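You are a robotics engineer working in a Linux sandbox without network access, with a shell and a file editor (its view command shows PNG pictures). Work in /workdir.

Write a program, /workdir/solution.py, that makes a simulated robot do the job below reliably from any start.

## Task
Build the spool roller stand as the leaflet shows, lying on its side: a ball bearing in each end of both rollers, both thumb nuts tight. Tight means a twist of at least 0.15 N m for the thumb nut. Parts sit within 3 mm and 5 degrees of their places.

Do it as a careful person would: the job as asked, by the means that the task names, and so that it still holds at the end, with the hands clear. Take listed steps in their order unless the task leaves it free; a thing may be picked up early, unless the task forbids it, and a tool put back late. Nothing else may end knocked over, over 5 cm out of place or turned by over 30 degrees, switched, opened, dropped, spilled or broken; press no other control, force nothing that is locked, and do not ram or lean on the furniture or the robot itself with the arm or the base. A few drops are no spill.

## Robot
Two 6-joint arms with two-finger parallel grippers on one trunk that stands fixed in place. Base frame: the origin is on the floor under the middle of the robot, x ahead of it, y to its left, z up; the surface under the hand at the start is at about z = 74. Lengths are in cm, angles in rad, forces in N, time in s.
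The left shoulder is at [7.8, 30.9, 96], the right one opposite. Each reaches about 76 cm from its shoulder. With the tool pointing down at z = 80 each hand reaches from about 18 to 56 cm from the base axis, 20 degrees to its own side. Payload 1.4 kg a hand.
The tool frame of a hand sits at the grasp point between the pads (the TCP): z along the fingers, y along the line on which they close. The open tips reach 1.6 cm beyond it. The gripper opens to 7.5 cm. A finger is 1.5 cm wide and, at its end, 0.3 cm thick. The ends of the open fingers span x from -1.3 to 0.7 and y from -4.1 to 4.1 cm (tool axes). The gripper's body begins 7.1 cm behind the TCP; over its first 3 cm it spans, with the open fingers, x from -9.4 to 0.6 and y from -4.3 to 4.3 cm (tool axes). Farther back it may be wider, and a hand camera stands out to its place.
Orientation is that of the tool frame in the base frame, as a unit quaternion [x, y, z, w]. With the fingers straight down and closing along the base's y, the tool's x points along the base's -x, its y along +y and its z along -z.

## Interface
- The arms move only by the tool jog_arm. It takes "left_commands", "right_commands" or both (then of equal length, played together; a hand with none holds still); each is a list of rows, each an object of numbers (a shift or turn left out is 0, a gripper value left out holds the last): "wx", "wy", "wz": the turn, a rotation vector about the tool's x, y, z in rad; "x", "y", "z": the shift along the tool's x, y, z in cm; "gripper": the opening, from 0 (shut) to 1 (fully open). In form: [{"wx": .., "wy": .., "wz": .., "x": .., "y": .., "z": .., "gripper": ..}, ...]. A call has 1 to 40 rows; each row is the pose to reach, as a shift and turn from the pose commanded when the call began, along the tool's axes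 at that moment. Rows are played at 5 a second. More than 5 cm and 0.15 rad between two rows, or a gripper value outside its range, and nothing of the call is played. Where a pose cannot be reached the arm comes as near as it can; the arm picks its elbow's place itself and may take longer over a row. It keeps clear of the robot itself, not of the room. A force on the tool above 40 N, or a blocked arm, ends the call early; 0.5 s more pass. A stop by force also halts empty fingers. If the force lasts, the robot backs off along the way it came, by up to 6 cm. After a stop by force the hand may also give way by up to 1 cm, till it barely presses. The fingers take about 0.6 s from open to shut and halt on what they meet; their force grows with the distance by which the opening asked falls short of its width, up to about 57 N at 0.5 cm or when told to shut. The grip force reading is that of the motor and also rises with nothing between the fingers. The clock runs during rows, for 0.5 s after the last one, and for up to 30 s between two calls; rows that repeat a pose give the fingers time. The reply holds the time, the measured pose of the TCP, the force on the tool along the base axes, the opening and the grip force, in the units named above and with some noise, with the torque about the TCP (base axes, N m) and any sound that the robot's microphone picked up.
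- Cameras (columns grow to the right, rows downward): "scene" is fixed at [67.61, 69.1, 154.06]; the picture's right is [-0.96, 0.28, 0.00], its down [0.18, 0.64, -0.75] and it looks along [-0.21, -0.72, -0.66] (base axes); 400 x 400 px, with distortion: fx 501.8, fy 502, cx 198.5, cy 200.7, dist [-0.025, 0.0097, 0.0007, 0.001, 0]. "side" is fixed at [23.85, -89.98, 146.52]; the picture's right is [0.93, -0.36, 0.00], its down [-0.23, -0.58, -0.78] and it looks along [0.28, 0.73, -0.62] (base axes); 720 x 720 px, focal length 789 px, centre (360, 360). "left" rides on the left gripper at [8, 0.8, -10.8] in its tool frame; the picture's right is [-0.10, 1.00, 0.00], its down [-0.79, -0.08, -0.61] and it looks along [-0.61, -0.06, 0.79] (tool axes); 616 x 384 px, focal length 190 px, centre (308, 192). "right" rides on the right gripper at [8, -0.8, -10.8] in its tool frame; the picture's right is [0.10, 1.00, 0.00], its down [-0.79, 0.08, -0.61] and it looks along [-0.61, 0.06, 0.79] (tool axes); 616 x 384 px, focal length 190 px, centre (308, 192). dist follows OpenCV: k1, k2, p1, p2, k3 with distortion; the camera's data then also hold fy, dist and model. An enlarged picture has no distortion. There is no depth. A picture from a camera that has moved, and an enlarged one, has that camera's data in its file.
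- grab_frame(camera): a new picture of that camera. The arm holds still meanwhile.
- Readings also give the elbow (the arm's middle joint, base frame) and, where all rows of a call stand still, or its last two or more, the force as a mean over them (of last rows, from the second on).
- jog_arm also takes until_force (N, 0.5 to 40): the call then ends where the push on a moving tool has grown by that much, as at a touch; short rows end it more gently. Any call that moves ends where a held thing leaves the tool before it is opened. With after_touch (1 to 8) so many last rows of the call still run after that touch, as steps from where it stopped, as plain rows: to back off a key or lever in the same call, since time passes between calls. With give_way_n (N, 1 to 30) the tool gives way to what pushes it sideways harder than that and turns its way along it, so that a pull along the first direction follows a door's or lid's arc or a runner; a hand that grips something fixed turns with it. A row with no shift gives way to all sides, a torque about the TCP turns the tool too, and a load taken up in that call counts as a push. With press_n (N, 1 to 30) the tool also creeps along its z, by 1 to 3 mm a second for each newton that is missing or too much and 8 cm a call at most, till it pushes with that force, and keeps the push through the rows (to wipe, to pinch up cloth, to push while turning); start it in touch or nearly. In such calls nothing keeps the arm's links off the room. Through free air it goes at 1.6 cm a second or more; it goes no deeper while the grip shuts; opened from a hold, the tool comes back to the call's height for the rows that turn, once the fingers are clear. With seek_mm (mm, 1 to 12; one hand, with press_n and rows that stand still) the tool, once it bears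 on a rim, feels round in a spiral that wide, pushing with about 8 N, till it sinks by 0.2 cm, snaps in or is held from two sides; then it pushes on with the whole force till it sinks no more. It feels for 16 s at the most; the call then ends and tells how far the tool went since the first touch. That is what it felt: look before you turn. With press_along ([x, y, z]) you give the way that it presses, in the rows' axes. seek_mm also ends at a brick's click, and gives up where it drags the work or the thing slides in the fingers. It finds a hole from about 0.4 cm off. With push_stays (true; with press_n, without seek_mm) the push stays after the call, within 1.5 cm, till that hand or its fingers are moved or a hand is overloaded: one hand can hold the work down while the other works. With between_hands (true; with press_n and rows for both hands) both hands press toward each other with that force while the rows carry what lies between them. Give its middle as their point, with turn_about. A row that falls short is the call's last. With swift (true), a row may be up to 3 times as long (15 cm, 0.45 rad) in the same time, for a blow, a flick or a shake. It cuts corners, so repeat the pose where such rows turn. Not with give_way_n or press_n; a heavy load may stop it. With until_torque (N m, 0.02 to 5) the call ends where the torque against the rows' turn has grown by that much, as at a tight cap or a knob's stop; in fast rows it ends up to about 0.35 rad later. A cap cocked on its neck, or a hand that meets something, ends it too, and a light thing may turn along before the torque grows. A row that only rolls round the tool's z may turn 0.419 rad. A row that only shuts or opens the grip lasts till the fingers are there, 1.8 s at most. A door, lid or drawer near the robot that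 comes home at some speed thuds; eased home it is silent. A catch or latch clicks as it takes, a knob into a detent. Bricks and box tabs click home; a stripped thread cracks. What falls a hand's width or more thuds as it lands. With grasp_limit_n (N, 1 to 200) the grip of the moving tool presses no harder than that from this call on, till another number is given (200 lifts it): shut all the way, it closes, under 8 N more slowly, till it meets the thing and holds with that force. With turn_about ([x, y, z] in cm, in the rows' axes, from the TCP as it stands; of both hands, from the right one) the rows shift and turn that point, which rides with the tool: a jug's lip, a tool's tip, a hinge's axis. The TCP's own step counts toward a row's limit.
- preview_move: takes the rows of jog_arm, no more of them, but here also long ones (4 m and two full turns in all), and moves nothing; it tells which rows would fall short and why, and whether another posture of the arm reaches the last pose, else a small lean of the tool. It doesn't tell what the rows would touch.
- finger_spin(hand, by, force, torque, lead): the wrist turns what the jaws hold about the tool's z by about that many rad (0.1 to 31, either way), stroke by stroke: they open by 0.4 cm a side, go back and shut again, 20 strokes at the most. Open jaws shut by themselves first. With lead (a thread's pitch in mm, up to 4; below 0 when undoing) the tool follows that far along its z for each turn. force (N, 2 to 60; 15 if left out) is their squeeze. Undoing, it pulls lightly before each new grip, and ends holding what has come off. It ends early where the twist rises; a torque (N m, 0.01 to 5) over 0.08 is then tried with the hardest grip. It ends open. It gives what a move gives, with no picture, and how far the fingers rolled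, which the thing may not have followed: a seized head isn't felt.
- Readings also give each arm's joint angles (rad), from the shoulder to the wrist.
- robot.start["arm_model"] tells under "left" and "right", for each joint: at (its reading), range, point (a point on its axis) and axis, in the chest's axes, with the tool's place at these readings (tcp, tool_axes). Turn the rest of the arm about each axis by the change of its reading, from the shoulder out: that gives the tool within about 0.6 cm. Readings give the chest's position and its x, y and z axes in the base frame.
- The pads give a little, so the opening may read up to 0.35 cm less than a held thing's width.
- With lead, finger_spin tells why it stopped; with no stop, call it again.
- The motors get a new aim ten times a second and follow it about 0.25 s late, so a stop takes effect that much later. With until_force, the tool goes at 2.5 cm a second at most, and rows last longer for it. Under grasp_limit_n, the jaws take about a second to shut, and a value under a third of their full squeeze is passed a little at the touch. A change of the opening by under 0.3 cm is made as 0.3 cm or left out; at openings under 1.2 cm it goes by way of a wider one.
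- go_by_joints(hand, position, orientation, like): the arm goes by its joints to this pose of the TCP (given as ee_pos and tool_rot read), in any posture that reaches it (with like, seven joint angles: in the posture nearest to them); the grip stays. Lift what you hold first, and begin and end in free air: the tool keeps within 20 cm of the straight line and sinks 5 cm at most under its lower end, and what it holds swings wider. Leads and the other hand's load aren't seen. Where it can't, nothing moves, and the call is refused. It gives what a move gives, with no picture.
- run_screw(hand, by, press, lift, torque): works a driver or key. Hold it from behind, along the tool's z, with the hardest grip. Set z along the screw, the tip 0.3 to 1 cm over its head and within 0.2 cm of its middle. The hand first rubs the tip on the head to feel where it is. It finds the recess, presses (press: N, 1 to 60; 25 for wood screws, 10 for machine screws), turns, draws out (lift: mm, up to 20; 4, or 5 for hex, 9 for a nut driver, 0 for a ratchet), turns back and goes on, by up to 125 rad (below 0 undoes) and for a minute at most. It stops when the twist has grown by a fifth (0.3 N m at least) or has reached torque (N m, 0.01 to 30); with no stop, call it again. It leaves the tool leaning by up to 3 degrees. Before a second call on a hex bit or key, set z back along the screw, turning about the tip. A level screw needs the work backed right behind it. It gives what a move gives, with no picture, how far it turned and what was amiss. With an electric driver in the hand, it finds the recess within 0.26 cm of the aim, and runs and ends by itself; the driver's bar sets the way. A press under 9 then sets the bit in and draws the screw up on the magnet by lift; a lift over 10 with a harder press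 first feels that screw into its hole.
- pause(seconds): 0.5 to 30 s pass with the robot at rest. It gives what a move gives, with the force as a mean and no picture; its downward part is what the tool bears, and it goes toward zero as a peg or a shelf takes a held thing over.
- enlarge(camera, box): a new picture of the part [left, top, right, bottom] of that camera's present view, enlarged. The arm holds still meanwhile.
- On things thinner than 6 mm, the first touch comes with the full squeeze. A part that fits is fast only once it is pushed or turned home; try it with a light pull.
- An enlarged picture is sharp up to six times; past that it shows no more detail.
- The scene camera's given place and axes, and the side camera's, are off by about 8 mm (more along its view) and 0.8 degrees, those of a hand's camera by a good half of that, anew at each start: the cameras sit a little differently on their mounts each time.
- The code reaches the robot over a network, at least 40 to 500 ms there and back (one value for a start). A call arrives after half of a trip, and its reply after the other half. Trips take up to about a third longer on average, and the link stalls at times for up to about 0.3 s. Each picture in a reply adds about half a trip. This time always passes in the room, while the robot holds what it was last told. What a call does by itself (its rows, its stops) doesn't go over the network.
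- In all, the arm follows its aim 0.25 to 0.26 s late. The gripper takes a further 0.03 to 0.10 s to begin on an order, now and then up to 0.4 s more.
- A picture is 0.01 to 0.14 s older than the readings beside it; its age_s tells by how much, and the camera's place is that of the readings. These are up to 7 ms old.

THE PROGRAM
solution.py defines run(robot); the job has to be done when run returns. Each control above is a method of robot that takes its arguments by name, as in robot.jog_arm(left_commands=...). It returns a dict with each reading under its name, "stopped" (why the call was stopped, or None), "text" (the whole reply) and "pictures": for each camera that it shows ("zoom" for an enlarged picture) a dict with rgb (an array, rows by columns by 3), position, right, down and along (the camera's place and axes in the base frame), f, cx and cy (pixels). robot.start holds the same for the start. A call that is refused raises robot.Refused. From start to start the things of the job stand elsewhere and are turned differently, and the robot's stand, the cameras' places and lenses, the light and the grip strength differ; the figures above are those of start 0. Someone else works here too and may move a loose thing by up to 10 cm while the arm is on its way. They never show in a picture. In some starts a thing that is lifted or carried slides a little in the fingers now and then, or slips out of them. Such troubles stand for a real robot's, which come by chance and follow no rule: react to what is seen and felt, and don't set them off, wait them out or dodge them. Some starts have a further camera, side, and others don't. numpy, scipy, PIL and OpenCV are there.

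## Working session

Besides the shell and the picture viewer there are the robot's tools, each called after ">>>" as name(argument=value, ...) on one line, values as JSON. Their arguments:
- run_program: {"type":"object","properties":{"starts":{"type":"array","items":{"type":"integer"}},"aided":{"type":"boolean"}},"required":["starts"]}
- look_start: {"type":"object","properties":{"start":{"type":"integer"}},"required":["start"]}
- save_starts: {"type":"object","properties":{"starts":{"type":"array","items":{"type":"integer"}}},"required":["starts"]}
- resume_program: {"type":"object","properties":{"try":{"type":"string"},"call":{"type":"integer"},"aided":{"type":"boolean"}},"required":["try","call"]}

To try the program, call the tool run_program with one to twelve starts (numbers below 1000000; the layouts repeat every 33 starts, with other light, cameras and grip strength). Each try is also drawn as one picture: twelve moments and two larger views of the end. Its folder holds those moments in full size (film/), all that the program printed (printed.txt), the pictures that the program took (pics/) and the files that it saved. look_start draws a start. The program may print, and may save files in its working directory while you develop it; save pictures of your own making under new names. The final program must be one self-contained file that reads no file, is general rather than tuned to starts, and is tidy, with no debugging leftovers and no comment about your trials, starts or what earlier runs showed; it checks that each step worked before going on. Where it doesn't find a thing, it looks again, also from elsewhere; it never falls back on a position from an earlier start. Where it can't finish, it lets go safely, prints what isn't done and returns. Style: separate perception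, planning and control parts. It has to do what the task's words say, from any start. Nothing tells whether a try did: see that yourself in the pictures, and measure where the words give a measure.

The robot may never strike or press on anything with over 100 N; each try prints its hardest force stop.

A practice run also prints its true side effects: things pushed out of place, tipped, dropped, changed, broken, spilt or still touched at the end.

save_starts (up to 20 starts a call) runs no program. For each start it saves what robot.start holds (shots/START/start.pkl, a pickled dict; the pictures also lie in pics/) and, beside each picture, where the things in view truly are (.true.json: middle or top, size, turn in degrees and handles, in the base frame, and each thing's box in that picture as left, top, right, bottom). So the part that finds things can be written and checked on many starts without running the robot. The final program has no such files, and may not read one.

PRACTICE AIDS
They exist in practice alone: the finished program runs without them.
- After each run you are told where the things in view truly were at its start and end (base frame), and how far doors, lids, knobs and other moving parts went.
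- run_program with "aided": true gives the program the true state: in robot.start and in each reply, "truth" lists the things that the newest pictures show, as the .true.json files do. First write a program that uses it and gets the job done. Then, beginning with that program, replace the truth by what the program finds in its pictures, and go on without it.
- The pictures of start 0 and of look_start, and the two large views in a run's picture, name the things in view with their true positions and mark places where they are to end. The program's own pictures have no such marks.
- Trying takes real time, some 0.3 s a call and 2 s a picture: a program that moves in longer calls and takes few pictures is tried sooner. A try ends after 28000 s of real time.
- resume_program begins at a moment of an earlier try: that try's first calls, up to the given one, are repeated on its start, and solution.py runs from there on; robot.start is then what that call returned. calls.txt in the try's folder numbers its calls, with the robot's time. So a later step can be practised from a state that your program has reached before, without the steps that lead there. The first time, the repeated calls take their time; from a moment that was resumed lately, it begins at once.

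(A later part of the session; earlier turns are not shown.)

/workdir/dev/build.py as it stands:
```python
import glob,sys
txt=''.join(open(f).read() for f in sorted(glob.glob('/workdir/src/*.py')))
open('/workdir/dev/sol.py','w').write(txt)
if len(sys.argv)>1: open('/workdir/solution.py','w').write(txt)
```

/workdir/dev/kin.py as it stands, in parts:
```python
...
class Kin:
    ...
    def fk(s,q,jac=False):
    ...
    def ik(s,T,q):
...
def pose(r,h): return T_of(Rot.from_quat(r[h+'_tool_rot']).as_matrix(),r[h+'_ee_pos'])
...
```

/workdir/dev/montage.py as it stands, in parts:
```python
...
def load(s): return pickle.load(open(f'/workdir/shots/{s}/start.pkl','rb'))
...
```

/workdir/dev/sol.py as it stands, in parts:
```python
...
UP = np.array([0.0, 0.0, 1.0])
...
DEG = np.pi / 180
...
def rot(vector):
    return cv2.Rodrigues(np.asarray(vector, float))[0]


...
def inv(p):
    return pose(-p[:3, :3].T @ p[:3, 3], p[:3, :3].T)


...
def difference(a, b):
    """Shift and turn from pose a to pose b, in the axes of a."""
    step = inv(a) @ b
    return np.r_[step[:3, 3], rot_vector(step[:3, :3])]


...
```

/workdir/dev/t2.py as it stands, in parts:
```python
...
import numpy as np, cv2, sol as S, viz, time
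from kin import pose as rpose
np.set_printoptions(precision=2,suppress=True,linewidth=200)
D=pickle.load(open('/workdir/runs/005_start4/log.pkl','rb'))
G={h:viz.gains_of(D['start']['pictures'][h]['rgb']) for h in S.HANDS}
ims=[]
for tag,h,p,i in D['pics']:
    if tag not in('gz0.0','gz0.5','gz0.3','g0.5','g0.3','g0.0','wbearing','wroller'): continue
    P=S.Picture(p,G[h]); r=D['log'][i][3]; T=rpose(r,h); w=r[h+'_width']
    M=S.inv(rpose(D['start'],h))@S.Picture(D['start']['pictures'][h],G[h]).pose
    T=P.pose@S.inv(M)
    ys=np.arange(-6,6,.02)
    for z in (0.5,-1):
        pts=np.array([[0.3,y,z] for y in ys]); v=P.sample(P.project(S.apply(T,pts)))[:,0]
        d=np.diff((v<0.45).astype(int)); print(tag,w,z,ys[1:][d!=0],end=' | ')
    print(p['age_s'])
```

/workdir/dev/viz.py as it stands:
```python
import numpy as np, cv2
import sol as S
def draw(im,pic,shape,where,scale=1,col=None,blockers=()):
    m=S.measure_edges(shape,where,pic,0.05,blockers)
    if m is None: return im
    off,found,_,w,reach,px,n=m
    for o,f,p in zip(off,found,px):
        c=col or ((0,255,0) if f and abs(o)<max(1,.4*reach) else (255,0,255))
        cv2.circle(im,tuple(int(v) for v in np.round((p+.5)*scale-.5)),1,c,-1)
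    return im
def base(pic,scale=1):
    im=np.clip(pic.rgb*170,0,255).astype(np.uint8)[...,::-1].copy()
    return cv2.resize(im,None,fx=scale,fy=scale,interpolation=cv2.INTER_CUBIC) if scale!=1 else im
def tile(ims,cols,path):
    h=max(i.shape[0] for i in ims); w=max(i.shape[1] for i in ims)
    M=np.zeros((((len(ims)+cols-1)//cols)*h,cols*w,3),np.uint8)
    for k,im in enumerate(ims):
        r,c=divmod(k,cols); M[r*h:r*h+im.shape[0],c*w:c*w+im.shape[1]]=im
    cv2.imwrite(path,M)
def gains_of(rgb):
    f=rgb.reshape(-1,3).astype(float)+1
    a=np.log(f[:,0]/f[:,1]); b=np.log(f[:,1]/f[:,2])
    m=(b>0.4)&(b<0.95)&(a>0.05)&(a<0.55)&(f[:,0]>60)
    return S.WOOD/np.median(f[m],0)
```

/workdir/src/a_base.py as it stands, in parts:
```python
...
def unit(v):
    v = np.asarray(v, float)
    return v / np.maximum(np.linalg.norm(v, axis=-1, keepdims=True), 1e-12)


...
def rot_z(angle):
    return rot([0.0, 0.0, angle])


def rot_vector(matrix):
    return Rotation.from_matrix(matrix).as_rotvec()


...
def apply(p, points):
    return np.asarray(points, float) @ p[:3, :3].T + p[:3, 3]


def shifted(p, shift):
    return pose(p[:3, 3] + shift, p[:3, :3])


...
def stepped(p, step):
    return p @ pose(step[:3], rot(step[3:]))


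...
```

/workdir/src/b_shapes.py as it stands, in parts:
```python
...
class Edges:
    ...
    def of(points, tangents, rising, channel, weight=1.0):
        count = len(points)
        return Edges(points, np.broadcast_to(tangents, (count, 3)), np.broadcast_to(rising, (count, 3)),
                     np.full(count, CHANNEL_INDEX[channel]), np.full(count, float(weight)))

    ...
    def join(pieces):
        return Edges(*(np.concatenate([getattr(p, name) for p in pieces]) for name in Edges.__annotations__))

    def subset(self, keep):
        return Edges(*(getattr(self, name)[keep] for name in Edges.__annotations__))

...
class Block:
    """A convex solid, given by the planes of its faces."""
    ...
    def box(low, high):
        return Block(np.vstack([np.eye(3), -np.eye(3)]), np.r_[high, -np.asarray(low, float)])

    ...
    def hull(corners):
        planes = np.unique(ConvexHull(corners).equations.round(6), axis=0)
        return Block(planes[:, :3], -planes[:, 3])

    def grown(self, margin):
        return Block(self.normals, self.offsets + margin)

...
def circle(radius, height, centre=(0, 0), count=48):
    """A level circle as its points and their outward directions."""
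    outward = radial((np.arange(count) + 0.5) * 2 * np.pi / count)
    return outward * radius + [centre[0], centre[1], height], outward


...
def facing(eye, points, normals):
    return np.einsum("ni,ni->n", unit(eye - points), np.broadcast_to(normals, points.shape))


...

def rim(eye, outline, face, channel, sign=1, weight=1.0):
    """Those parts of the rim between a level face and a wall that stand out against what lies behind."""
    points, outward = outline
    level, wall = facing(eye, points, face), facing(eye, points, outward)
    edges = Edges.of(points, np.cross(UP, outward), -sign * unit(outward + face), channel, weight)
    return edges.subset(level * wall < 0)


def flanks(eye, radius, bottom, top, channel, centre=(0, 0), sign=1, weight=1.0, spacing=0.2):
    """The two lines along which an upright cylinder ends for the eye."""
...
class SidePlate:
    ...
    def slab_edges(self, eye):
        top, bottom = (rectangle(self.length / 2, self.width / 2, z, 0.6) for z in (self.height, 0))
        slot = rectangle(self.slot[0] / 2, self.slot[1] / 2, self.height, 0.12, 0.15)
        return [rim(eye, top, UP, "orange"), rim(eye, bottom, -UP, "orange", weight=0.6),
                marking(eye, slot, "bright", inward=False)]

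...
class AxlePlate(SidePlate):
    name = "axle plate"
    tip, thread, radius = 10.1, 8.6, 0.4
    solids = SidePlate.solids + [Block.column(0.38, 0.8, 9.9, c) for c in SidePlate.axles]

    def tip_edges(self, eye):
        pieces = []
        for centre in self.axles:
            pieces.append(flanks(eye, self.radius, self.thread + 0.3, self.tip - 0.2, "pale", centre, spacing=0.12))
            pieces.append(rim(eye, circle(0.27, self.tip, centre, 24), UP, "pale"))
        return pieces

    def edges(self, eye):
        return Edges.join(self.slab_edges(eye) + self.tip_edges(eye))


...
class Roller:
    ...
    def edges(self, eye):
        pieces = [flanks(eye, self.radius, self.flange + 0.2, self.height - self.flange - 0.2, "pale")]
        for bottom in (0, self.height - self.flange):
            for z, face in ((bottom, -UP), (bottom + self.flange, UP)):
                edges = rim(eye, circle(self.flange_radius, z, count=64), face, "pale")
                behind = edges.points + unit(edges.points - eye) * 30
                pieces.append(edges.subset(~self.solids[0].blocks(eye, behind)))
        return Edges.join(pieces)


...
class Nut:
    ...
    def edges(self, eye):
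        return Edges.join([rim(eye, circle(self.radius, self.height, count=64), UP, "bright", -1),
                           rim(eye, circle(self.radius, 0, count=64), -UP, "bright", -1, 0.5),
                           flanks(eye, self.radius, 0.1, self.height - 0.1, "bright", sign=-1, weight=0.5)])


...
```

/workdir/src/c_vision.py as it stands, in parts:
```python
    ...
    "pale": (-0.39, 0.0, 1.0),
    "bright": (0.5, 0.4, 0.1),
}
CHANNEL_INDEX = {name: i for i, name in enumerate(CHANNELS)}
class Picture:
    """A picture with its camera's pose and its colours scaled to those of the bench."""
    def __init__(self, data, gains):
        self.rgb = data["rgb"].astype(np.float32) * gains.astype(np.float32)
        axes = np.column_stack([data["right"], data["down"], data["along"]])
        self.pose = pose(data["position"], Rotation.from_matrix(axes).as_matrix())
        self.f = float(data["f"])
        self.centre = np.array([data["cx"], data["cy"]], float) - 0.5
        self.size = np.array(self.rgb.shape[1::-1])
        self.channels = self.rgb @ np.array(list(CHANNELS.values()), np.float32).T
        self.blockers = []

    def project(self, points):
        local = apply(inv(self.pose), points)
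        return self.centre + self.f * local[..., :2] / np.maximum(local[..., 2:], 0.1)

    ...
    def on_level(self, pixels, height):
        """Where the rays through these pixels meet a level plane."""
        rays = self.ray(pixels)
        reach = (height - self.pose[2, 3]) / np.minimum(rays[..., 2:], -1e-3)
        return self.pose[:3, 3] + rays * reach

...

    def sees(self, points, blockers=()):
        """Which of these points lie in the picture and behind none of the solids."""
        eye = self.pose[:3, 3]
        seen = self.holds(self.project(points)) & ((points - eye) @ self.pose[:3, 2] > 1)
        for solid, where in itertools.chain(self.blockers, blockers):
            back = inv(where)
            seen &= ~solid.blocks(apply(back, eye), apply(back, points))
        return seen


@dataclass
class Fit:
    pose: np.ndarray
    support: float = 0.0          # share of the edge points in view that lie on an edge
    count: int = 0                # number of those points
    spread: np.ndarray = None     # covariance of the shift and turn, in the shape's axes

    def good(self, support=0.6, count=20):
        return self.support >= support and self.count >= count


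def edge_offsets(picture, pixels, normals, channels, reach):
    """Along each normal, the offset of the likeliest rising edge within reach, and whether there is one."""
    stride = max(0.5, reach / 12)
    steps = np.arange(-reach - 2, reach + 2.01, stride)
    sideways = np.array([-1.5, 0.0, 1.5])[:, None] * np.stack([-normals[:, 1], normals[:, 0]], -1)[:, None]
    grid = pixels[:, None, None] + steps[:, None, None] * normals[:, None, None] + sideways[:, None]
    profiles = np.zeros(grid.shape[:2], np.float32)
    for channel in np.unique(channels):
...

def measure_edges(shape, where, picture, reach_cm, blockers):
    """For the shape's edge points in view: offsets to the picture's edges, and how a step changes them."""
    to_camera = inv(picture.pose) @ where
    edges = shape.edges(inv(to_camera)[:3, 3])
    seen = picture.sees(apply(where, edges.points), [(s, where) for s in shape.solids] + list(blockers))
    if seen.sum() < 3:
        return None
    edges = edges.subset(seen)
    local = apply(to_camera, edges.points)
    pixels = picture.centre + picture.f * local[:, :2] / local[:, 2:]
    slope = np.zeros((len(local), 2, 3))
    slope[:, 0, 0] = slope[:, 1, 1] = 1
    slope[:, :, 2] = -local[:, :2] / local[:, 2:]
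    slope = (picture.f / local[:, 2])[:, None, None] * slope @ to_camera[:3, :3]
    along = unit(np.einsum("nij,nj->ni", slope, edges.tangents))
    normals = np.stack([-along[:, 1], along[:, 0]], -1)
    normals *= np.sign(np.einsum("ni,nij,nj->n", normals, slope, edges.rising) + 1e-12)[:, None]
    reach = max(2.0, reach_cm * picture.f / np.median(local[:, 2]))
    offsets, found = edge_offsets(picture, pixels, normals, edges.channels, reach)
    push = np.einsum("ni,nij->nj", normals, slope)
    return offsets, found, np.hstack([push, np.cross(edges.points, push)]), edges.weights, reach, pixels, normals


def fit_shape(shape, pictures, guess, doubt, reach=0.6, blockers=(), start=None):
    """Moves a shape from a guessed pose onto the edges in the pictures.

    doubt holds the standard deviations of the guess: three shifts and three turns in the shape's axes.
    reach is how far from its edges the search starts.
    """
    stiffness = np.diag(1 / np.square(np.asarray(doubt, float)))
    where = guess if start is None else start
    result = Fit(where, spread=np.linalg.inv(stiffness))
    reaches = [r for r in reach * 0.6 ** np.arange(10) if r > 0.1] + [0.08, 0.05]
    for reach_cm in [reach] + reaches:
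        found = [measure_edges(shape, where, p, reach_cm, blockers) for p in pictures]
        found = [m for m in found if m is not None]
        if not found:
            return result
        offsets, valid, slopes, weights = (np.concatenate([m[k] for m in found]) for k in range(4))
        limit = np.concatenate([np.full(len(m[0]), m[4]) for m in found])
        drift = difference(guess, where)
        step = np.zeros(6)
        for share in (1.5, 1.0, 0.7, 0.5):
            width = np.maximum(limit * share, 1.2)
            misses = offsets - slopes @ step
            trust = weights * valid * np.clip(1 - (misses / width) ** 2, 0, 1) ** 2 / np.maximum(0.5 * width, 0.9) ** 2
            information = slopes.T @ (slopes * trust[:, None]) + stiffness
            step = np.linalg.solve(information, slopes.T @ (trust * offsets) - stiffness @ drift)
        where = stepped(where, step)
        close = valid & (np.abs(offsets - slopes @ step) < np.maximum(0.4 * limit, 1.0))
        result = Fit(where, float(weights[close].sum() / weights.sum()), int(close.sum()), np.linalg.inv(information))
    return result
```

```bash
cd /workdir; python3 - <<'EOF'
import re
s=open('src/b_shapes.py').read()
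s=s.replace('''def rim(eye, outline, face, channel, sign=1, weight=1.0):
    """Those parts of the rim between a level face and a wall that stand out against what lies behind."""
    points, outward = outline
    level, wall = facing(eye, points, face), facing(eye, points, outward)
    edges = Edges.of(points, np.cross(UP, outward), -sign * unit(outward + face), channel, weight)
    return edges.subset(level * wall < 0)
''','''def rim(eye, outline, slopes, channel, sign=1, weight=1.0):
    """Those parts of a rim that stand out against what lies behind.

    slopes tells how many degrees the normals of the rim's two faces point above the level.
    """
    points, outward = outline
    first, second = (outward * np.cos(s * DEG) + UP * np.sin(s * DEG) for s in slopes)
    edges = Edges.of(points, np.cross(UP, outward), -sign * unit(first + second), channel, weight)
    return edges.subset(facing(eye, points, first) * facing(eye, points, second) < 0)
''')
s=s.replace('rim(eye, top, UP,','rim(eye, top, TOP,').replace('rim(eye, bottom, -UP,','rim(eye, bottom, BOTTOM,')
s=s.replace('''            pieces.append(flanks(eye, self.radius, self.thread + 0.3, self.tip - 0.2, "pale", centre, spacing=0.12))
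            pieces.append(rim(eye, circle(0.27, self.tip, centre, 24), UP, "pale"))''','''            shoulder = self.tip - self.chamfer
            pieces += [flanks(eye, self.radius, self.thread + 0.3, shoulder - 0.05, "steel", centre, spacing=0.12),
                       rim(eye, circle(self.radius, shoulder, centre, 32), (0, 45), "steel"),
                       rim(eye, circle(self.radius - self.chamfer, self.tip, centre, 24), (45, 90), "steel")]''')
s=s.replace("tip, thread, radius = 10.1, 8.6, 0.4","tip, thread, radius, chamfer = 10.1, 8.6, 0.4, 0.13")
s=s.replace("((bottom, -UP), (bottom + self.flange, UP))","((bottom, BOTTOM), (bottom + self.flange, TOP))")
s=s.replace('count=64), UP, "bright"','count=64), TOP, "bright"').replace('count=64), -UP, "bright"','count=64), BOTTOM, "bright"')
s=s.replace('''@dataclass
class Edges:''','''TOP, BOTTOM = (0, 90), (0, -90)


@dataclass
class Edges:''')
s+='''

FINGER_SECTIONS = ((1.6, -0.8, 0.6, 0.3), (-1.5, -3.5, 0.7, 0.7), (-4.5, -8.5, 0.7, 2.1), (-7.1, -9.5, 0.7, 2.8))
GRIPPER_BODY = Block.box((-9.4, -4.6, -20), (0.6, 4.6, -6.6))


def finger_corners(section, side):
    z, back, front, thickness = section
    return [(x, side * y, z) for x in (back, front) for y in (0, thickness)]


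FINGERS = {side: [Block.hull(finger_corners(a, side) + finger_corners(b, side))
                  for a, b in itertools.pairwise(FINGER_SECTIONS)] for side in (-1, 1)}


def gripper_solids(tool, opening, margin=0.0):
    """The solids of a gripper with their poses."""
    solids = [(solid.grown(margin), tool @ pose((0, side * opening / 2, 0)))
              for side in (-1, 1) for solid in FINGERS[side]]
    return solids + [(GRIPPER_BODY.grown(margin), tool)]
'''
open('src/b_shapes.py','w').write(s)
s=open('src/c_vision.py').read()
s=s.replace('''    "bright": (0.5, 0.4, 0.1),
''','''    "steel": (-0.39, 0.0, 1.0),
    "bright": (0.5, 0.4, 0.1),
''')
s=s.replace('''        self.blockers = []
''','''        self.channels[..., CHANNEL_INDEX["steel"]] = self.channels[..., CHANNEL_INDEX["steel"]].clip(None, 0.22)
        self.blockers = []
''')
s=s.replace('''def measure_edges(shape, where, picture, reach_cm, blockers):
    """For the shape's edge points in view: offsets to the picture's edges, and how a step changes them."""
    to_camera = inv(picture.pose) @ where
    edges = shape.edges(inv(to_camera)[:3, 3])
    seen = picture.sees(apply(where, edges.points), [(s, where) for s in shape.solids] + list(blockers))
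    if seen.sum() < 3:
        return None
    edges = edges.subset(seen)
''','''@dataclass
class Outline:
    """The edge points of a shape as a picture would show them."""
    edges: Edges
    pixels: np.ndarray
    normals: np.ndarray
    slopes: np.ndarray            # pixels along the normal for each shift and turn of the shape
    scale: float                  # pixels per cm


def outline_in(picture, shape, where, blockers=()):
    to_camera = inv(picture.pose) @ where
    edges = shape.edges(inv(to_camera)[:3, 3])
    seen = picture.sees(apply(where, edges.points), [(s, where) for s in shape.solids] + list(blockers))
    if seen.sum() < 3:
        return None
    edges = edges.subset(seen)
''')
s=s.replace('''    reach = max(2.0, reach_cm * picture.f / np.median(local[:, 2]))
    offsets, found = edge_offsets(picture, pixels, normals, edges.channels, reach)
    push = np.einsum("ni,nij->nj", normals, slope)
    return offsets, found, np.hstack([push, np.cross(edges.points, push)]), edges.weights, reach, pixels, normals
''','''    push = np.einsum("ni,nij->nj", normals, slope)
    slopes = np.hstack([push, np.cross(edges.points, push)])
    return Outline(edges, pixels, normals, slopes, picture.f / np.median(local[:, 2]))


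def measure_edges(shape, where, picture, reach_cm, blockers):
    """For the shape's edge points in view: offsets to the picture's edges, and how a step changes them."""
    outline = outline_in(picture, shape, where, blockers)
    if outline is None:
        return None
    reach = max(2.0, reach_cm * outline.scale)
    offsets, found = edge_offsets(picture, outline.pixels, outline.normals, outline.edges.channels, reach)
    return offsets, found, outline.slopes, outline.edges.weights, np.full(len(offsets), reach)


def search_shape(shape, picture, guesses, radius, blockers=(), grain=0.12):
    """Slides each guess's outline over the picture by up to radius; gives the best pose and its score."""
    best = guesses[0], 0.0
    for guess in guesses:
        outline = outline_in(picture, shape, guess, blockers)
        if outline is None:
            continue
        stride = max(1.0, grain * outline.scale)
        gradients = picture.gradients(round(stride))
        span = np.arange(-int(radius * outline.scale / stride), int(radius * outline.scale / stride) + 1) * stride
        shifts = np.stack(np.meshgrid(span, span), -1).reshape(-1, 2)
        shifts = shifts[np.hypot(*shifts.T) <= span[-1] + 1e-6]
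        some = slice(None, None, 1 + len(outline.pixels) // 150)
        spots = np.clip(np.round(outline.pixels[some] + shifts[:, None]).astype(int), 0, picture.size - 1)
        local = gradients[spots[..., 1], spots[..., 0], outline.edges.channels[some]]
        across = np.einsum("snk,nk->sn", local, outline.normals[some])
        score = (np.clip(across / 0.08, 0, 1) * (across / (np.hypot(local[..., 0], local[..., 1]) + 1e-6)) ** 4).mean(1)
        score *= 1 - 0.1 * np.square(shifts).sum(1) / max(span[-1] ** 2, 1)
        if score.max() > best[1]:
            anchor = apply(guess, outline.edges.points.mean(0))
            moved = picture.on_level(picture.project(anchor) + shifts[score.argmax()], anchor[2])
            best = shifted(guess, moved - anchor), float(score.max())
    return best
''')
s=s.replace('''        offsets, valid, slopes, weights = (np.concatenate([m[k] for m in found]) for k in range(4))
        limit = np.concatenate([np.full(len(m[0]), m[4]) for m in found])
''','''        offsets, valid, slopes, weights, limit = (np.concatenate(column) for column in zip(*found))
''')
s=s.replace('''    def sees(self, points''','''    def gradients(self, blur):
        """For each pixel and channel, the rise across an edge that is about blur pixels wide."""
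        if blur not in self.known_gradients:
            smooth = cv2.GaussianBlur(self.channels, (0, 0), blur)
            self.known_gradients[blur] = np.stack(np.gradient(smooth, axis=(1, 0)), -1) * 2.5 * blur
        return self.known_gradients[blur]

    def sees(self, points''')
s=s.replace('''        self.blockers = []
''','''        self.blockers = []
        self.known_gradients = {}
''')
open('src/c_vision.py','w').write(s)
s=open('dev/viz.py').read()
s=s.replace('''    off,found,_,w,reach,px,n=m
''','''    off,found,_,w,reach=m; reach=reach[0]; px=S.outline_in(pic,shape,where,blockers).pixels
''')
s+='''
from kin import pose as rpose
SH={'axle plate':S.AXLE_PLATE,'side plate':S.SIDE_PLATE,'ball bearing':S.BEARING,'flanged roller':S.ROLLER,'cross brace':S.BRACE,'thumb nut':S.NUT}
Z0={'axle plate':74,'side plate':75.2,'ball bearing':75.6,'flanged roller':74,'cross brace':74.5,'thumb nut':74}
def things(truth):
    return [(SH[t['name']],S.pose([*t['centre'][:2],Z0[t['name']]],S.rot_z(t['yaw']*S.DEG))) for t in truth if t['name'] in SH]
class Data:
    def __init__(s,run):
        import pickle
        s.D=D=pickle.load(open(f'/workdir/runs/{run}/log.pkl','rb')); st=s.start=D['start']
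        s.G={h:gains_of(st['pictures'][h]['rgb']) for h in S.HANDS}
        s.M={h:S.inv(rpose(st,h))@S.Picture(st['pictures'][h],s.G[h]).pose for h in S.HANDS}
    def pics(s,cond):
        for tag,h,p,i in s.D['pics']:
            if h in S.HANDS and cond(tag):
                P=S.Picture(p,s.G[h]); r=s.D['log'][i][3]; P.tool=P.pose@S.inv(s.M[h]); P.r=r; P.h=h; P.tag=tag
                P.blockers=S.gripper_solids(P.tool,r[h+'_width'],0.45)
                yield P
'''
open('dev/viz.py','w').write(s)
EOF
python3 dev/build.py; cat > dev/t3.py <<'EOF'
import sys,pickle; sys.path.insert(0,'/workdir/dev')
import numpy as np, cv2, sol as S, viz, time
np.set_printoptions(precision=2,suppress=True,linewidth=200)
class Scene:
    def __init__(s,th):
        s.th=th; s.solids=[]
        for sh,w in th:
            for b in sh.solids:
                n=b.normals@w[:3,:3].T; s.solids.append(S.Block(n,b.offsets+n@w[:3,3]))
    def edges(s,eye): return S.Edges.join([sh.edges(S.apply(S.inv(w),eye)).moved(w) for sh,w in s.th])
run=sys.argv[1]
D=viz.Data(run); th=viz.things(D.start['truth'])
O=S.pose([40,0,74]); th=[(sh,S.inv(O)@w) for sh,w in th]
pics=list(D.pics(lambda t:'_w' in t)); sc=Scene(th)
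poses=[]
for P in pics:
    # search over camera rotation about TCP
    best=None
    gs=[S.pose(P.tool[:3,3],S.rot_z(a*S.DEG))@S.pose(-P.tool[:3,3])@O for a in(-4,0,4)]
    src=[];dst=[]
    for sh,w in th:
        g=O@w; o=S.outline_in(P,sh,g)
        if o is None or len(o.pixels)<30 or sh is S.BEARING: continue
        b,score=S.search_shape(sh,P,[g],3.5)
        if score>.35: 
            c=o.edges.points.mean(0); src.append(S.apply(g,c)); dst.append(P.project(S.apply(b,c)))
    cands=[]
    if len(src)>=2:
        from scipy.optimize import least_squares
        c=S.pose(P.tool[:3,3])
        f=lambda x: np.r_[(P.project(S.apply(c@S.pose(x[:3],S.rot(x[3:]))@S.inv(c),np.array(src)))-dst).ravel()/2,x[:3]/.6,x[3:]/.07]
        x=least_squares(f,np.zeros(6),loss='cauchy').x
        g=c@S.pose(x[:3],S.rot(x[3:]))@S.inv(c)@O
        F=S.fit_shape(sc,[P],g,[2,2,2,.1,.1,.1],reach=0.8)
    else: F=S.Fit(O)
    poses.append(F)
for it in range(3):
    ok=[(P,F) for P,F in zip(pics,poses) if F.good(.6,120)]
    for k,(sh,w) in enumerate(th):
        pp=[]
        for P,F in ok:
            Q=S.Picture.__new__(S.Picture); Q.__dict__=dict(P.__dict__); E=S.inv(F.pose); Q.pose=E@P.pose; Q.blockers=[(b,E@x) for b,x in P.blockers]; pp.append(Q)
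        f=S.fit_shape(sh,pp,w,[.02,.02,.002,1e-4,1e-4,.005],reach=0.2); th[k]=(sh,f.pose)
    sc=Scene(th)
    poses=[S.fit_shape(sc,[P],F.pose,[2,2,2,.1,.1,.1],reach=0.3) for P,F in zip(pics,poses)]
out=[]
for P,F in zip(pics,poses):
    E=O@S.inv(F.pose); tcp=P.tool[:3,3]; q=np.array(P.r[P.h+'_joint angles'])[[0,1,3,4,5,6]]
    print(P.tag.ljust(12),'%.2f %3d'%(F.support,F.count),'tcp',S.apply(E,tcp)-tcp,'rot',S.rot_vector(E[:3,:3])/S.DEG,'tool',P.tool[:3,:3].T@S.rot_vector(E[:3,:3])/S.DEG,'sd %.2f'%(np.sqrt(np.diag(F.spread))[3:].max()*57),q)
    if F.good(.6,120): out.append((P.h,P.tag,q,P.tool,P.pose,E@P.pose,F.spread,F.pose,P.r))
pickle.dump((out,[(sh.name,O@w) for sh,w in th]),open(f'/workdir/runs/{run}/cal.pkl','wb'))
viz.tile([viz.draw(viz.base(P),P,sc,F.pose) for P,F in list(zip(pics,poses))[::5][:9]],3,'/workdir/view/a.png')
EOF
time python3 dev/t3.py 007_start1
```

```text
right_w0     0.82 367 tcp [-1.01  0.39  0.07] rot [ 0.82 -0.31 -2.25] tool [-0.15 -0.81  2.27] sd 0.12 [-0.02  0.31  1.82  0.96  1.52 -0.86]
right_w1     0.86 930 tcp [-0.27  0.53 -0.06] rot [ 1.78  0.4  -2.42] tool [-1.99  0.07  2.29] sd 0.06 [ 0.07  0.39  1.66  1.16  1.57 -0.1 ]
right_w2     0.90 487 tcp [-1.   -0.05 -0.25] rot [ 1.11  0.81 -2.13] tool [-1.17 -0.41  2.21] sd 0.17 [ 0.39  0.59  1.36  1.14  1.54 -0.55]
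right_w3     0.92 749 tcp [-0.63  0.49 -0.14] rot [ 1.06  1.52 -2.03] tool [-1.17  1.32  2.11] sd 0.19 [0.72 0.77 1.04 1.29 1.59 0.56]
right_w3_1   0.91 745 tcp [-0.69  0.54 -0.13] rot [ 1.01  1.44 -2.07] tool [-1.1   1.28  2.13] sd 0.18 [0.72 0.77 1.03 1.3  1.59 0.58]
right_w3_3   0.92 747 tcp [-0.57  0.45 -0.25] rot [ 0.9   1.65 -2.15] tool [-1.04  1.49  2.2 ] sd 0.18 [0.72 0.78 1.04 1.29 1.59 0.57]
right_w4     0.70 539 tcp [-1.09 -0.63 -0.35] rot [ 0.6   1.32 -1.71] tool [-0.53 -0.59  2.1 ] sd 0.12 [ 0.52  0.56  1.37  1.    1.22 -1.01]
right_w5     0.81 581 tcp [-0.11  0.73 -0.29] rot [ 2.24  1.28 -1.31] tool [-0.98  1.97  1.89] sd 0.08 [0.4  0.32 1.78 0.72 1.85 0.71]
right_w6     0.83 484 tcp [-0.87 -0.48 -0.21] rot [ 0.16  2.05 -1.96] tool [-1.51  0.36  2.38] sd 0.13 [ 0.76  0.65  1.15  1.13  1.45 -0.55]
right_w7     0.88 457 tcp [ 0.17  0.67 -0.13] rot [ 2.7   0.68 -1.6 ] tool [-1.45  1.81  2.22] sd 0.17 [0.05 0.17 1.87 0.8  1.74 0.49]
right_w7_1   0.87 427 tcp [ 0.19  0.76 -0.07] rot [ 2.66  0.55 -1.5 ] tool [-1.45  1.71  2.14] sd 0.18 [0.05 0.17 1.87 0.8  1.75 0.5 ]
right_w7_3   0.86 418 tcp [ 0.16  0.59 -0.14] rot [ 2.56  0.59 -1.7 ] tool [-1.31  1.69  2.29] sd 0.18 [0.05 0.17 1.87 0.79 1.74 0.49]
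right_w8     0.86 835 tcp [-0.19  0.77 -0.16] rot [ 2.14  1.17 -1.4 ] tool [-1.12  1.74  1.9 ] sd 0.08 [0.45 0.2  1.76 0.92 1.8  0.73]
right_w9     0.68 468 tcp [-0.68  0.21 -0.36] rot [ 1.8   0.57 -1.94] tool [-1.7  -0.74  1.97] sd 0.10 [ 0.16  0.49  1.55  1.09  1.57 -0.56]
right_w10    0.88 652 tcp [-0.92  0.38 -0.11] rot [ 1.35  0.12 -1.88] tool [-0.7  -0.89  2.02] sd 0.15 [ 0.08 -0.12  2.08  1.06  1.47 -0.73]
right_w11    0.81 613 tcp [-0.97 -0.5  -0.27] rot [-0.01  2.21 -1.44] tool [-1.52  0.48  2.1 ] sd 0.08 [ 0.89  0.53  1.36  0.93  1.42 -0.45]
right_w11_1  0.82 612 tcp [-0.98 -0.48 -0.23] rot [-0.03  2.25 -1.43] tool [-1.58  0.51  2.09] sd 0.08 [ 0.89  0.53  1.35  0.94  1.42 -0.44]
right_w11_3  0.82 617 tcp [-0.89 -0.57 -0.23] rot [-0.08  2.23 -1.54] tool [-1.49  0.53  2.2 ] sd 0.07 [ 0.89  0.54  1.35  0.93  1.41 -0.46]
right_w12    0.73 527 tcp [-1.03 -0.47 -0.21] rot [ 0.26  2.13 -1.52] tool [-1.37  0.11  2.24] sd 0.10 [ 0.72  0.27  1.75  0.81  1.32 -0.63]
right_w13    0.76 751 tcp [-0.81  0.43 -0.08] rot [ 1.6   1.6  -1.49] tool [-1.73  0.82  1.93] sd 0.11 [0.56 0.07 1.89 0.96 1.6  0.15]
right_w14    0.82 806 tcp [-0.99 -0.   -0.03] rot [ 1.31  1.11 -1.59] tool [-0.93 -0.52  2.09] sd 0.14 [ 0.29 -0.26  2.19  0.92  1.33 -0.69]
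right_w15    0.92 957 tcp [-0.51  0.56 -0.26] rot [ 1.6   1.75 -1.48] tool [-1.04  1.68  1.98] sd 0.07 [0.64 0.5  1.37 0.98 1.76 0.58]
right_w15_1  0.92 955 tcp [-0.54  0.61 -0.25] rot [ 1.54  1.7  -1.53] tool [-0.96  1.67  1.98] sd 0.07 [0.64 0.5  1.37 0.99 1.77 0.6 ]
right_w15_3  0.92 941 tcp [-0.41  0.42 -0.34] rot [ 1.56  1.83 -1.6 ] tool [-0.97  1.79  2.06] sd 0.07 [0.64 0.51 1.36 0.98 1.77 0.58]
left_w0      0.90 495 tcp [-0.27 -0.24 -0.44] rot [ 0.72  0.1  -2.57] tool [-0.46  0.32  2.61] sd 0.10 [ 0.12  0.01  2.17  0.89  1.56 -0.22]
left_w1      0.87 480 tcp [-0.31  0.24 -0.75] rot [ 0.82 -0.78 -2.4 ] tool [-0.55  0.89  2.44] sd 0.18 [ 0.73  0.87  0.87  1.37  1.54 -0.96]
left_w2      0.86 498 tcp [ 0.04  0.25 -0.83] rot [ 1.79 -0.34 -2.51] tool [-0.45  1.4   2.73] sd 0.14 [ 0.79  0.55  1.35  0.98  1.5  -0.25]
left_w3      0.90 974 tcp [-0.34 -0.11 -0.72] rot [ 1.73  0.08 -2.43] tool [-0.82  0.44  2.84] sd 0.07 [0.48 0.34 1.59 0.9  1.65 0.26]
left_w3_1    0.90 980 tcp [-0.31 -0.01 -0.67] rot [ 1.68 -0.03 -2.27] tool [-0.84  0.32  2.68] sd 0.07 [0.48 0.33 1.59 0.91 1.66 0.27]
left_w3_3    0.90 941 tcp [-0.35 -0.24 -0.69] rot [ 1.78  0.13 -2.5 ] tool [-0.79  0.49  2.93] sd 0.09 [0.48 0.34 1.59 0.89 1.66 0.27]
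left_w4      0.89 723 tcp [-0.2  -0.32 -0.42] rot [ 0.97  0.83 -2.71] tool [-1.14  0.12  2.77] sd 0.09 [0.34 0.29 1.83 0.99 1.61 0.94]
left_w5      0.90 848 tcp [-0.22  0.04 -0.81] rot [ 2.17 -0.22 -2.44] tool [-1.4   0.47  2.92] sd 0.06 [0.88 0.52 1.48 0.91 1.71 0.56]
left_w6      0.90 714 tcp [-0.22  0.02 -0.62] rot [ 1.76 -0.17 -2.3 ] tool [-1.33  0.39  2.55] sd 0.09 [0.67 0.23 1.83 0.93 1.63 0.33]
left_w7      0.93 1059 tcp [-0.45 -0.11 -0.36] rot [ 0.88 -0.04 -2.24] tool [-0.5   0.22  2.35] sd 0.08 [ 0.05  0.29  1.66  1.04  1.54 -0.26]
left_w7_1    0.92 1042 tcp [-0.45 -0.09 -0.35] rot [ 0.83 -0.04 -2.3 ] tool [-0.46  0.22  2.4 ] sd 0.08 [ 0.05  0.29  1.67  1.04  1.54 -0.28]
left_w7_3    0.92 1053 tcp [-0.46 -0.28 -0.43] rot [ 0.83  0.11 -2.52] tool [-0.39  0.36  2.6 ] sd 0.08 [ 0.06  0.29  1.67  1.04  1.54 -0.26]
left_w8      0.92 387 tcp [-0.32  0.12 -0.85] rot [ 1.13 -0.82 -2.39] tool [-0.92  0.83  2.48] sd 0.27 [ 0.84  0.72  1.17  1.17  1.53 -0.41]
left_w9      0.93 1060 tcp [-0.29 -0.24 -0.5 ] rot [ 1.55  0.76 -2.59] tool [-0.78  0.51  2.98] sd 0.10 [0.42 0.03 1.92 0.93 1.74 0.56]
left_w10     0.88 814 tcp [-0.31 -0.25 -0.47] rot [ 1.26  0.63 -2.54] tool [-0.84  0.47  2.74] sd 0.13 [0.28 0.47 1.37 1.13 1.64 0.39]
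left_w11     0.93 673 tcp [-0.16  0.13 -0.52] rot [ 1.07 -0.57 -2.18] tool [-0.41  0.92  2.29] sd 0.09 [ 0.61  0.1   2.06  0.86  1.46 -0.72]
left_w11_1   0.92 662 tcp [-0.14  0.15 -0.49] rot [ 1.01 -0.62 -2.25] tool [-0.43  0.84  2.36] sd 0.09 [ 0.61  0.09  2.07  0.85  1.46 -0.72]
left_w11_3   0.92 663 tcp [-0.22 -0.   -0.51] rot [ 1.07 -0.61 -2.52] tool [-0.37  0.89  2.63] sd 0.09 [ 0.61  0.09  2.06  0.85  1.46 -0.72]
left_w12     0.86 462 tcp [-0.23  0.17 -0.71] rot [ 1.49 -1.22 -2.03] tool [-0.85  0.93  2.5 ] sd 0.15 [ 0.62  0.61  1.31  0.93  1.39 -0.57]
left_w13     0.95 642 tcp [-0.27 -0.46 -0.33] rot [ 0.38  0.89 -2.57] tool [-0.29  0.6   2.66] sd 0.08 [-0.15  0.12  1.91  0.93  1.63  0.36]
left_w14     0.90 876 tcp [-0.21 -0.01 -0.58] rot [ 1.37 -1.04 -1.91] tool [-0.52  0.91  2.35] sd 0.10 [ 0.54  0.09  1.88  0.83  1.31 -0.63]
left_w15     0.91 661 tcp [-0.45 -0.09 -0.65] rot [ 1.11 -0.23 -2.68] tool [-0.64  0.62  2.77] sd 0.10 [ 0.52  0.7   1.08  1.25  1.54 -0.25]
left_w15_1   0.90 665 tcp [-0.35  0.12 -0.6 ] rot [ 1.08 -0.24 -2.37] tool [-0.67  0.59  2.46] sd 0.10 [ 0.52  0.69  1.1   1.24  1.54 -0.24]
left_w15_3   0.88 635 tcp [-0.41 -0.05 -0.72] rot [ 1.17 -0.14 -2.61] tool [-0.63  0.72  2.7 ] sd 0.10 [ 0.53  0.7   1.1   1.23  1.54 -0.23]
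real	0m37.984s
user	0m37.124s
sys	0m0.944s
```

```bash
cd /workdir; (python3 dev/t3.py 007_start3 > /tmp/c3.txt &) ; python3 dev/t3.py 007_start19 > /tmp/c19.txt; sleep 3; cat > dev/t4.py <<'EOF'
import sys,pickle; sys.path.insert(0,'/workdir/dev')
import numpy as np, sol as S, viz
from kin import *
from scipy.optimize import least_squares
np.set_printoptions(precision=2,suppress=True,linewidth=200)
for run in ('007_start1','007_start3','007_start19'):
    D=viz.Data(run); out,th=pickle.load(open(f'/workdir/runs/{run}/cal.pkl','rb'))
    for h in S.HANDS:
        K=Kin(D.start,h); rows=[o for o in out if o[0]==h]
        qs=[K.ik(o[3],o[2])[0] for o in rows]
        def grav(q):
            T,Jm=K.fk(q,True)
            # torque from weight at wrist-ish point
            p=S.apply(T,[-4.5,0,-14]); A=Jm[3:].T; v=Jm[:3].T+np.cross(A,p-T[:3,3])
            return -v[:,2]/40
        gs=[grav(q) for q in qs]
        def res(x,mode,raw=False):
            R=[]
            for o,q,g in zip(rows,qs,gs):
                dq=x[:6].copy()
                if 'g' in mode: dq+=x[12:18]*g
                if 's' in mode: dq+=x[18:24]*(q-np.mean(qs,0))
                T=K.fk(q+dq)
                if 'b' in mode: T=S.stepped(np.eye(4),x[24:30]*[1,1,1,.1,.1,.1])@T
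                C=T@D.M[h]@S.pose(x[6:9],S.rot(x[9:12]))
                Tt=o[5]@S.inv(D.M[h]); Tm=C@S.inv(D.M[h])
                e=np.r_[Tt[:3,3]-Tm[:3,3],S.rot_vector(Tt[:3,:3]@Tm[:3,:3].T)/S.DEG]
                R.append(e)
            R=np.array(R)
            if raw: return R
            return np.r_[(R/[.07,.07,.07,.15,.15,.15]).ravel(),x[:6]/.05,x[6:9]/.4,x[9:12]/.01,x[12:18]/.05,x[18:24]/.03,x[24:30]/.3]
        for mode in ('','g','s','b','gsb'):
            x=least_squares(res,np.zeros(30),args=(mode,),loss='soft_l1').x
            R=res(x,mode,True)
            print(run[4:],h,mode.ljust(3),len(rows),'rms',np.sqrt((R**2).mean(0)),'dq',x[:6]/S.DEG,'cam',x[6:9],x[9:12]/S.DEG, x[12:18]/S.DEG if 'g' in mode else '')
EOF
python3 dev/t4.py
```

```text
start1 left     24 rms [0.11 0.11 0.12 0.28 0.21 0.18] dq [ 0.36  0.55 -0.2   0.15  0.38 -2.  ] cam [-0.35 -0.38  0.04] [0.17 0.21 0.5 ] 
start1 left g   24 rms [0.11 0.11 0.1  0.27 0.21 0.17] dq [ 0.36 -0.06 -0.56  0.39  0.41 -2.01] cam [-0.34 -0.47  0.19] [0.12 0.19 0.47] [-0.    0.49  0.33  1.73  4.   -0.01]
start1 left s   24 rms [0.11 0.1  0.1  0.26 0.2  0.15] dq [ 0.38  0.26 -0.6   0.94  0.42 -1.98] cam [-0.33 -0.59  0.36] [0.03 0.21 0.49] 
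start1 left b   24 rms [0.08 0.09 0.05 0.11 0.17 0.17] dq [-2.82  1.32 -0.67  0.7  -0.32 -2.45] cam [-0.35 -0.19 -0.06] [0.14 0.2  0.52] 
start1 left gsb 24 rms [0.08 0.08 0.06 0.08 0.19 0.13] dq [-2.77  1.52 -0.89  0.92 -0.21 -2.43] cam [-0.34 -0.34  0.16] [-0.06  0.21  0.53] [ 0.   -0.44  0.55 -0.49  0.23 -0.  ]
start1 right     24 rms [0.18 0.1  0.11 0.27 0.45 0.12] dq [-0.81  0.15 -0.13  0.37 -1.48  1.46] cam [ 0.63 -0.25 -0.21] [0.47 0.3  0.09] 
start1 right g   24 rms [0.15 0.11 0.08 0.22 0.2  0.12] dq [-0.85 -1.83  0.01  0.81 -1.51  1.43] cam [ 0.67 -0.63  0.21] [0.55 0.29 0.07] [ 0.    1.55 -1.1   9.87  4.64 -0.  ]
start1 right s   24 rms [0.15 0.1  0.08 0.22 0.26 0.11] dq [-0.89 -0.38 -0.24  0.99 -1.5   1.39] cam [ 0.7  -0.46  0.15] [0.34 0.28 0.07] 
start1 right b   24 rms [0.1  0.08 0.09 0.2  0.32 0.12] dq [-1.97  0.84 -0.22 -0.08 -1.99  1.79] cam [ 0.73  0.   -0.27] [ 0.73  0.03 -0.1 ] 
start1 right gsb 24 rms [0.1  0.08 0.08 0.19 0.2  0.11] dq [-1.42 -0.95  0.33  0.7  -1.68  1.81] cam [ 0.71 -0.39  0.07] [ 0.45  0.11 -0.03] [-0.    1.23 -1.54  7.79  0.12 -0.  ]
start3 left     24 rms [0.13 0.24 0.19 0.29 0.4  0.16] dq [ 1.16 -1.3   1.61 -2.1   1.53  2.06] cam [-0.04 -0.11 -1.24] [ 0.15  0.05 -0.03] 
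start3 left g   24 rms [0.13 0.24 0.14 0.32 0.29 0.15] dq [ 1.14 -3.23  2.76 -1.94  1.45  2.02] cam [-0.04 -0.2  -1.05] [0.23 0.14 0.04] [ 0.    1.72 -1.76  2.83  1.89  0.  ]
start3 left s   24 rms [0.11 0.2  0.13 0.27 0.37 0.22] dq [ 1.06 -1.67  0.34 -0.39  1.4   1.96] cam [-0.09 -0.63 -0.72] [0.07 0.15 0.07] 
start3 left b   24 rms [0.09 0.09 0.12 0.21 0.36 0.16] dq [-0.05  0.41  0.06 -2.07  1.06  1.09] cam [-0.02 -0.05 -1.15] [ 0.32 -0.14 -0.16] 
start3 left gsb 24 rms [0.09 0.08 0.12 0.2  0.33 0.15] dq [-0.11 -0.67 -0.62 -1.34  1.13  1.16] cam [-0.03 -0.2  -1.01] [ 0.09 -0.11 -0.13] [ 0.    1.33 -0.11  4.11  0.09 -0.  ]
start3 right     24 rms [0.08 0.11 0.18 0.24 0.35 0.16] dq [ 0.11  0.05  0.3  -0.56  0.71 -0.47] cam [-0.02 -0.02 -0.98] [-0.23 -0.15 -0.13] 
start3 right g   24 rms [0.08 0.1  0.16 0.21 0.31 0.16] dq [ 0.12 -0.65 -0.38 -0.11  0.74 -0.46] cam [-0.02 -0.19 -0.81] [-0.34 -0.13 -0.1 ] [ 0.    0.64  0.38  3.07  5.7  -0.  ]
start3 right s   24 rms [0.08 0.11 0.16 0.18 0.31 0.14] dq [ 0.09 -0.05 -0.62  0.71  0.68 -0.49] cam [-0.01 -0.35 -0.65] [-0.54 -0.18 -0.15] 
start3 right b   24 rms [0.08 0.11 0.14 0.21 0.34 0.17] dq [-0.87  0.74 -0.21 -0.49  0.4  -0.75] cam [ 0.    0.04 -1.02] [-0.24 -0.1  -0.11] 
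start3 right gsb 24 rms [0.07 0.11 0.15 0.17 0.28 0.15] dq [-0.28 -0.11 -1.66  0.4   0.51 -0.76] cam [ 0.01 -0.29 -0.7 ] [-0.53 -0.12 -0.13] [0.   0.54 1.35 1.09 0.27 0.  ]
start19 left     24 rms [0.06 0.12 0.09 0.27 0.2  0.16] dq [-0.35  0.77 -0.36  0.19  0.13  1.52] cam [ 0.29  0.19 -0.11] [-0.01  0.08 -0.14] 
start19 left g   24 rms [0.06 0.11 0.09 0.26 0.19 0.16] dq [-0.35  0.42 -0.33  0.38  0.15  1.52] cam [0.29 0.1  0.01] [-0.09  0.07 -0.15] [ 0.    0.28 -0.31  3.12  5.39 -0.01]
start19 left s   24 rms [0.05 0.09 0.09 0.24 0.17 0.14] dq [-0.34  0.43 -0.65  0.93  0.18  1.52] cam [0.31 0.   0.22] [-0.18  0.07 -0.15] 
start19 left b   24 rms [0.05 0.08 0.06 0.16 0.15 0.16] dq [-2.64  1.13 -0.31  0.44 -0.44  1.69] cam [ 0.33  0.22 -0.05] [-0.02  0.18 -0.08] 
start19 left gsb 24 rms [0.05 0.07 0.06 0.13 0.15 0.13] dq [-2.65  0.91 -0.38  1.02 -0.31  1.68] cam [0.33 0.02 0.22] [-0.21  0.18 -0.09] [-0.   -0.2   0.12 -0.89  0.14 -0.  ]
start19 right     24 rms [0.12 0.25 0.2  0.51 0.44 0.17] dq [-1.54  1.81 -1.45  2.15 -1.58 -0.29] cam [-0.46  0.15  0.12] [0.27 0.11 0.26] 
start19 right g   24 rms [0.13 0.23 0.18 0.41 0.37 0.15] dq [-1.53  1.41 -6.15  2.87 -1.44 -0.3 ] cam [-0.45  0.02  0.35] [0.08 0.16 0.31] [ 0.    0.29  6.38 -0.72 19.39 -0.  ]
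start19 right s   24 rms [0.13 0.16 0.19 0.43 0.44 0.19] dq [-1.55  1.76 -1.2   2.14 -1.41 -0.3 ] cam [-0.38  0.2   0.15] [0.05 0.21 0.34] 
start19 right b   24 rms [0.11 0.1  0.15 0.16 0.39 0.16] dq [-5.76  1.08  0.68  1.74 -2.02  0.49] cam [-0.52 -0.06  0.23] [0.36 0.03 0.24] 
start19 right gsb 24 rms [0.12 0.1  0.15 0.12 0.37 0.14] dq [-5.16  0.02 -1.16  2.44 -1.49  0.5 ] cam [-0.51 -0.31  0.47] [0.2  0.1  0.32] [-0.    0.88  1.85  3.83  0.1  -0.  ]
```

```bash
cd /workdir
cat > dev/t5.py <<'EOF'
import sys,pickle; sys.path.insert(0,'/workdir/dev')
import numpy as np, cv2, sol as S, viz
np.set_printoptions(precision=2,suppress=True,linewidth=200)
class Fing:
    solids=[]
    def __init__(s,w,V): s.w=w; s.V=V
    def edges(s,eye):
        V=s.V; P=[]
        for side in(-1,1):
            for a,b,rise,inner,n in ((0,1,(0,0,1),0,3),(2,3,(0,1,0),0,20),(4,5,(0,1,0),0,16),(6,7,(0,-1,0),1,6),(8,9,(0,-1,0),1,16)):
                if inner and side*eye[1]>s.w/2-0.3: continue
                A=(V[a]+[0,s.w/2,0])*[1,side,1];B=(V[b]+[0,s.w/2,0])*[1,side,1]
                P.append(S.Edges.of(np.linspace(A,B,n),S.unit(B-A),np.array(rise)*[1,side,1],'bright',3 if n==3 else 1))
        return S.Edges.join(P)
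V=np.array([(0.3,0.06,1.6),(0.3,0.18,1.6),(0.45,0.3,1.2),(0.6,0.6,-1.2),(0.6,0.75,-1.9),(0.6,1.6,-3.6),(0.1,0,1.6),(-0.6,0,1.6),(-1.1,0,1.2),(-3.3,0,-1.2)],float)
V0=V.copy()
groups=[]
for run in ('007_start1','007_start3','007_start19'):
    D=viz.Data(run)
    for h in S.HANDS:
        ps=list(D.pics(lambda t:t.startswith(h+'_f')))
        for P in ps:
            P.blockers=[]; P.pose=D.M[h].copy(); P.w=P.r[h+'_width']
        # init
        best=None
        for dz in np.arange(-1.5,1.6,.3):
            g=S.pose(D.M[h][:3,2]*dz)
            P=ps[0]; o=S.outline_in(P,Fing(P.w,V),g)
            gr=P.gradients(2)[:,:,S.CHANNEL_INDEX['bright']]
            for du in range(-50,51,2):
                for dv in range(-50,51,2):
                    u=np.clip(np.round(o.pixels+[du,dv]).astype(int),0,P.size-1); sc=np.clip((gr[u[:,1],u[:,0]]*o.normals).sum(1)/.2,0,1).mean()
                    if best is None or sc>best[0]: best=(sc,S.shifted(g,D.M[h][:3,:2]@[du,dv]/o.scale))
        groups.append([run,h,ps,best[1]])
for it in range(14):
    reach=[.3,.3,.2,.2,.15,.1,.1,.1][min(it,7)]
    n=30+6*len(groups); H=np.zeros((n,n)); b=np.zeros(n); E=[]
    for gi,(run,h,ps,T) in enumerate(groups):
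        for P in ps:
            if P.w<.5: continue
            sh=Fing(P.w,V); m=S.measure_edges(sh,T,P,reach,()); o=S.outline_in(P,sh,T)
            A=np.zeros((len(m[0]),n)); A[:,30+6*gi:36+6*gi]=m[2]
            seen=P.sees(S.apply(T,sh.edges(S.apply(S.inv(T),P.pose[:3,3])).points))
            for k in range(30):
                V2=V.copy(); V2.flat[k]+=1e-3
                d=(Fing(P.w,V2).edges(S.apply(S.inv(T),P.pose[:3,3])).points[seen]-o.edges.points)/1e-3
                A[:,k]=(d*m[2][:,:3]).sum(1)
            w=m[1]*m[3]/(1+(m[0]/(m[4]*.3))**2)
            H+=A.T@(A*w[:,None]); b+=A.T@(w*m[0]); E.append(np.abs(m[0][m[1]]))
        x=S.difference(np.eye(4),T); s=1/np.array([.3,.3,.3,.005,.005,.005])**2; i=np.arange(30+6*gi,36+6*gi); H[i,i]+=s; b[i]-=s*x
    s=np.ones((10,3))/.15**2; s[6:,1]=1e6; s[:2]=1e3; s[0:2,2]=1e6; s=s.ravel(); H[np.arange(30),np.arange(30)]+=s; b[:30]-=s*(V-V0).ravel()
    x=np.linalg.solve(H,b); V+=x[:30].reshape(10,3)
    for gi,g in enumerate(groups): g[3]=S.stepped(g[3],x[30+6*gi:36+6*gi])
print(np.median(np.concatenate(E))); print(V)
ims=[]
for run,h,ps,T in groups:
    M=ps[0].pose; x=S.difference(M,S.inv(T)@M); print(run,h,'cam',x[:3],x[3:]/S.DEG,[P.w for P in ps])
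    for P in ps[0],ps[2]: ims.append(viz.draw(viz.base(P),P,Fing(P.w,V),T))
viz.tile(ims[:9],3,'/workdir/view/a.png')
pickle.dump(V,open('/workdir/dev/V.pkl','wb'))
EOF
python3 dev/t5.py
```

```text
0.2183993174966492
[[ 0.29  0.06  1.6 ]
 [ 0.34  0.16  1.6 ]
 [ 0.32  0.35  1.21]
 [ 0.33  0.77 -1.17]
 [ 0.37  1.01 -1.8 ]
 [ 0.39  1.73 -3.55]
 [ 0.1   0.    1.62]
 [-0.6   0.    1.62]
 [-1.18  0.    1.27]
 [-3.07  0.   -1.32]]
007_start1 left cam [-0.36 -0.33  0.39] [-0.06  0.35  0.41] [7.51, 4.49, 2.31, 0.0, 7.51]
007_start1 right cam [ 0.61 -0.04  0.09] [ 0.32  0.15 -0.14] [7.51, 4.49, 2.31, 0.0, 7.51]
007_start3 left cam [ 0.01  0.13 -0.91] [ 0.13 -0.44  0.46] [7.5, 4.5, 2.31, 0.0, 7.5]
007_start3 right cam [-0.07  0.11 -0.58] [-0.41 -0.4   0.17] [7.5, 4.5, 2.31, 0.0, 7.5]
007_start19 left cam [0.38 0.35 0.48] [-0.14  0.05  0.33] [7.52, 4.48, 2.32, 0.0, 7.44]
007_start19 right cam [-0.47  0.17  0.54] [ 0.14 -0.26  0.18] [7.52, 4.48, 2.32, 0.0, 7.48]
```

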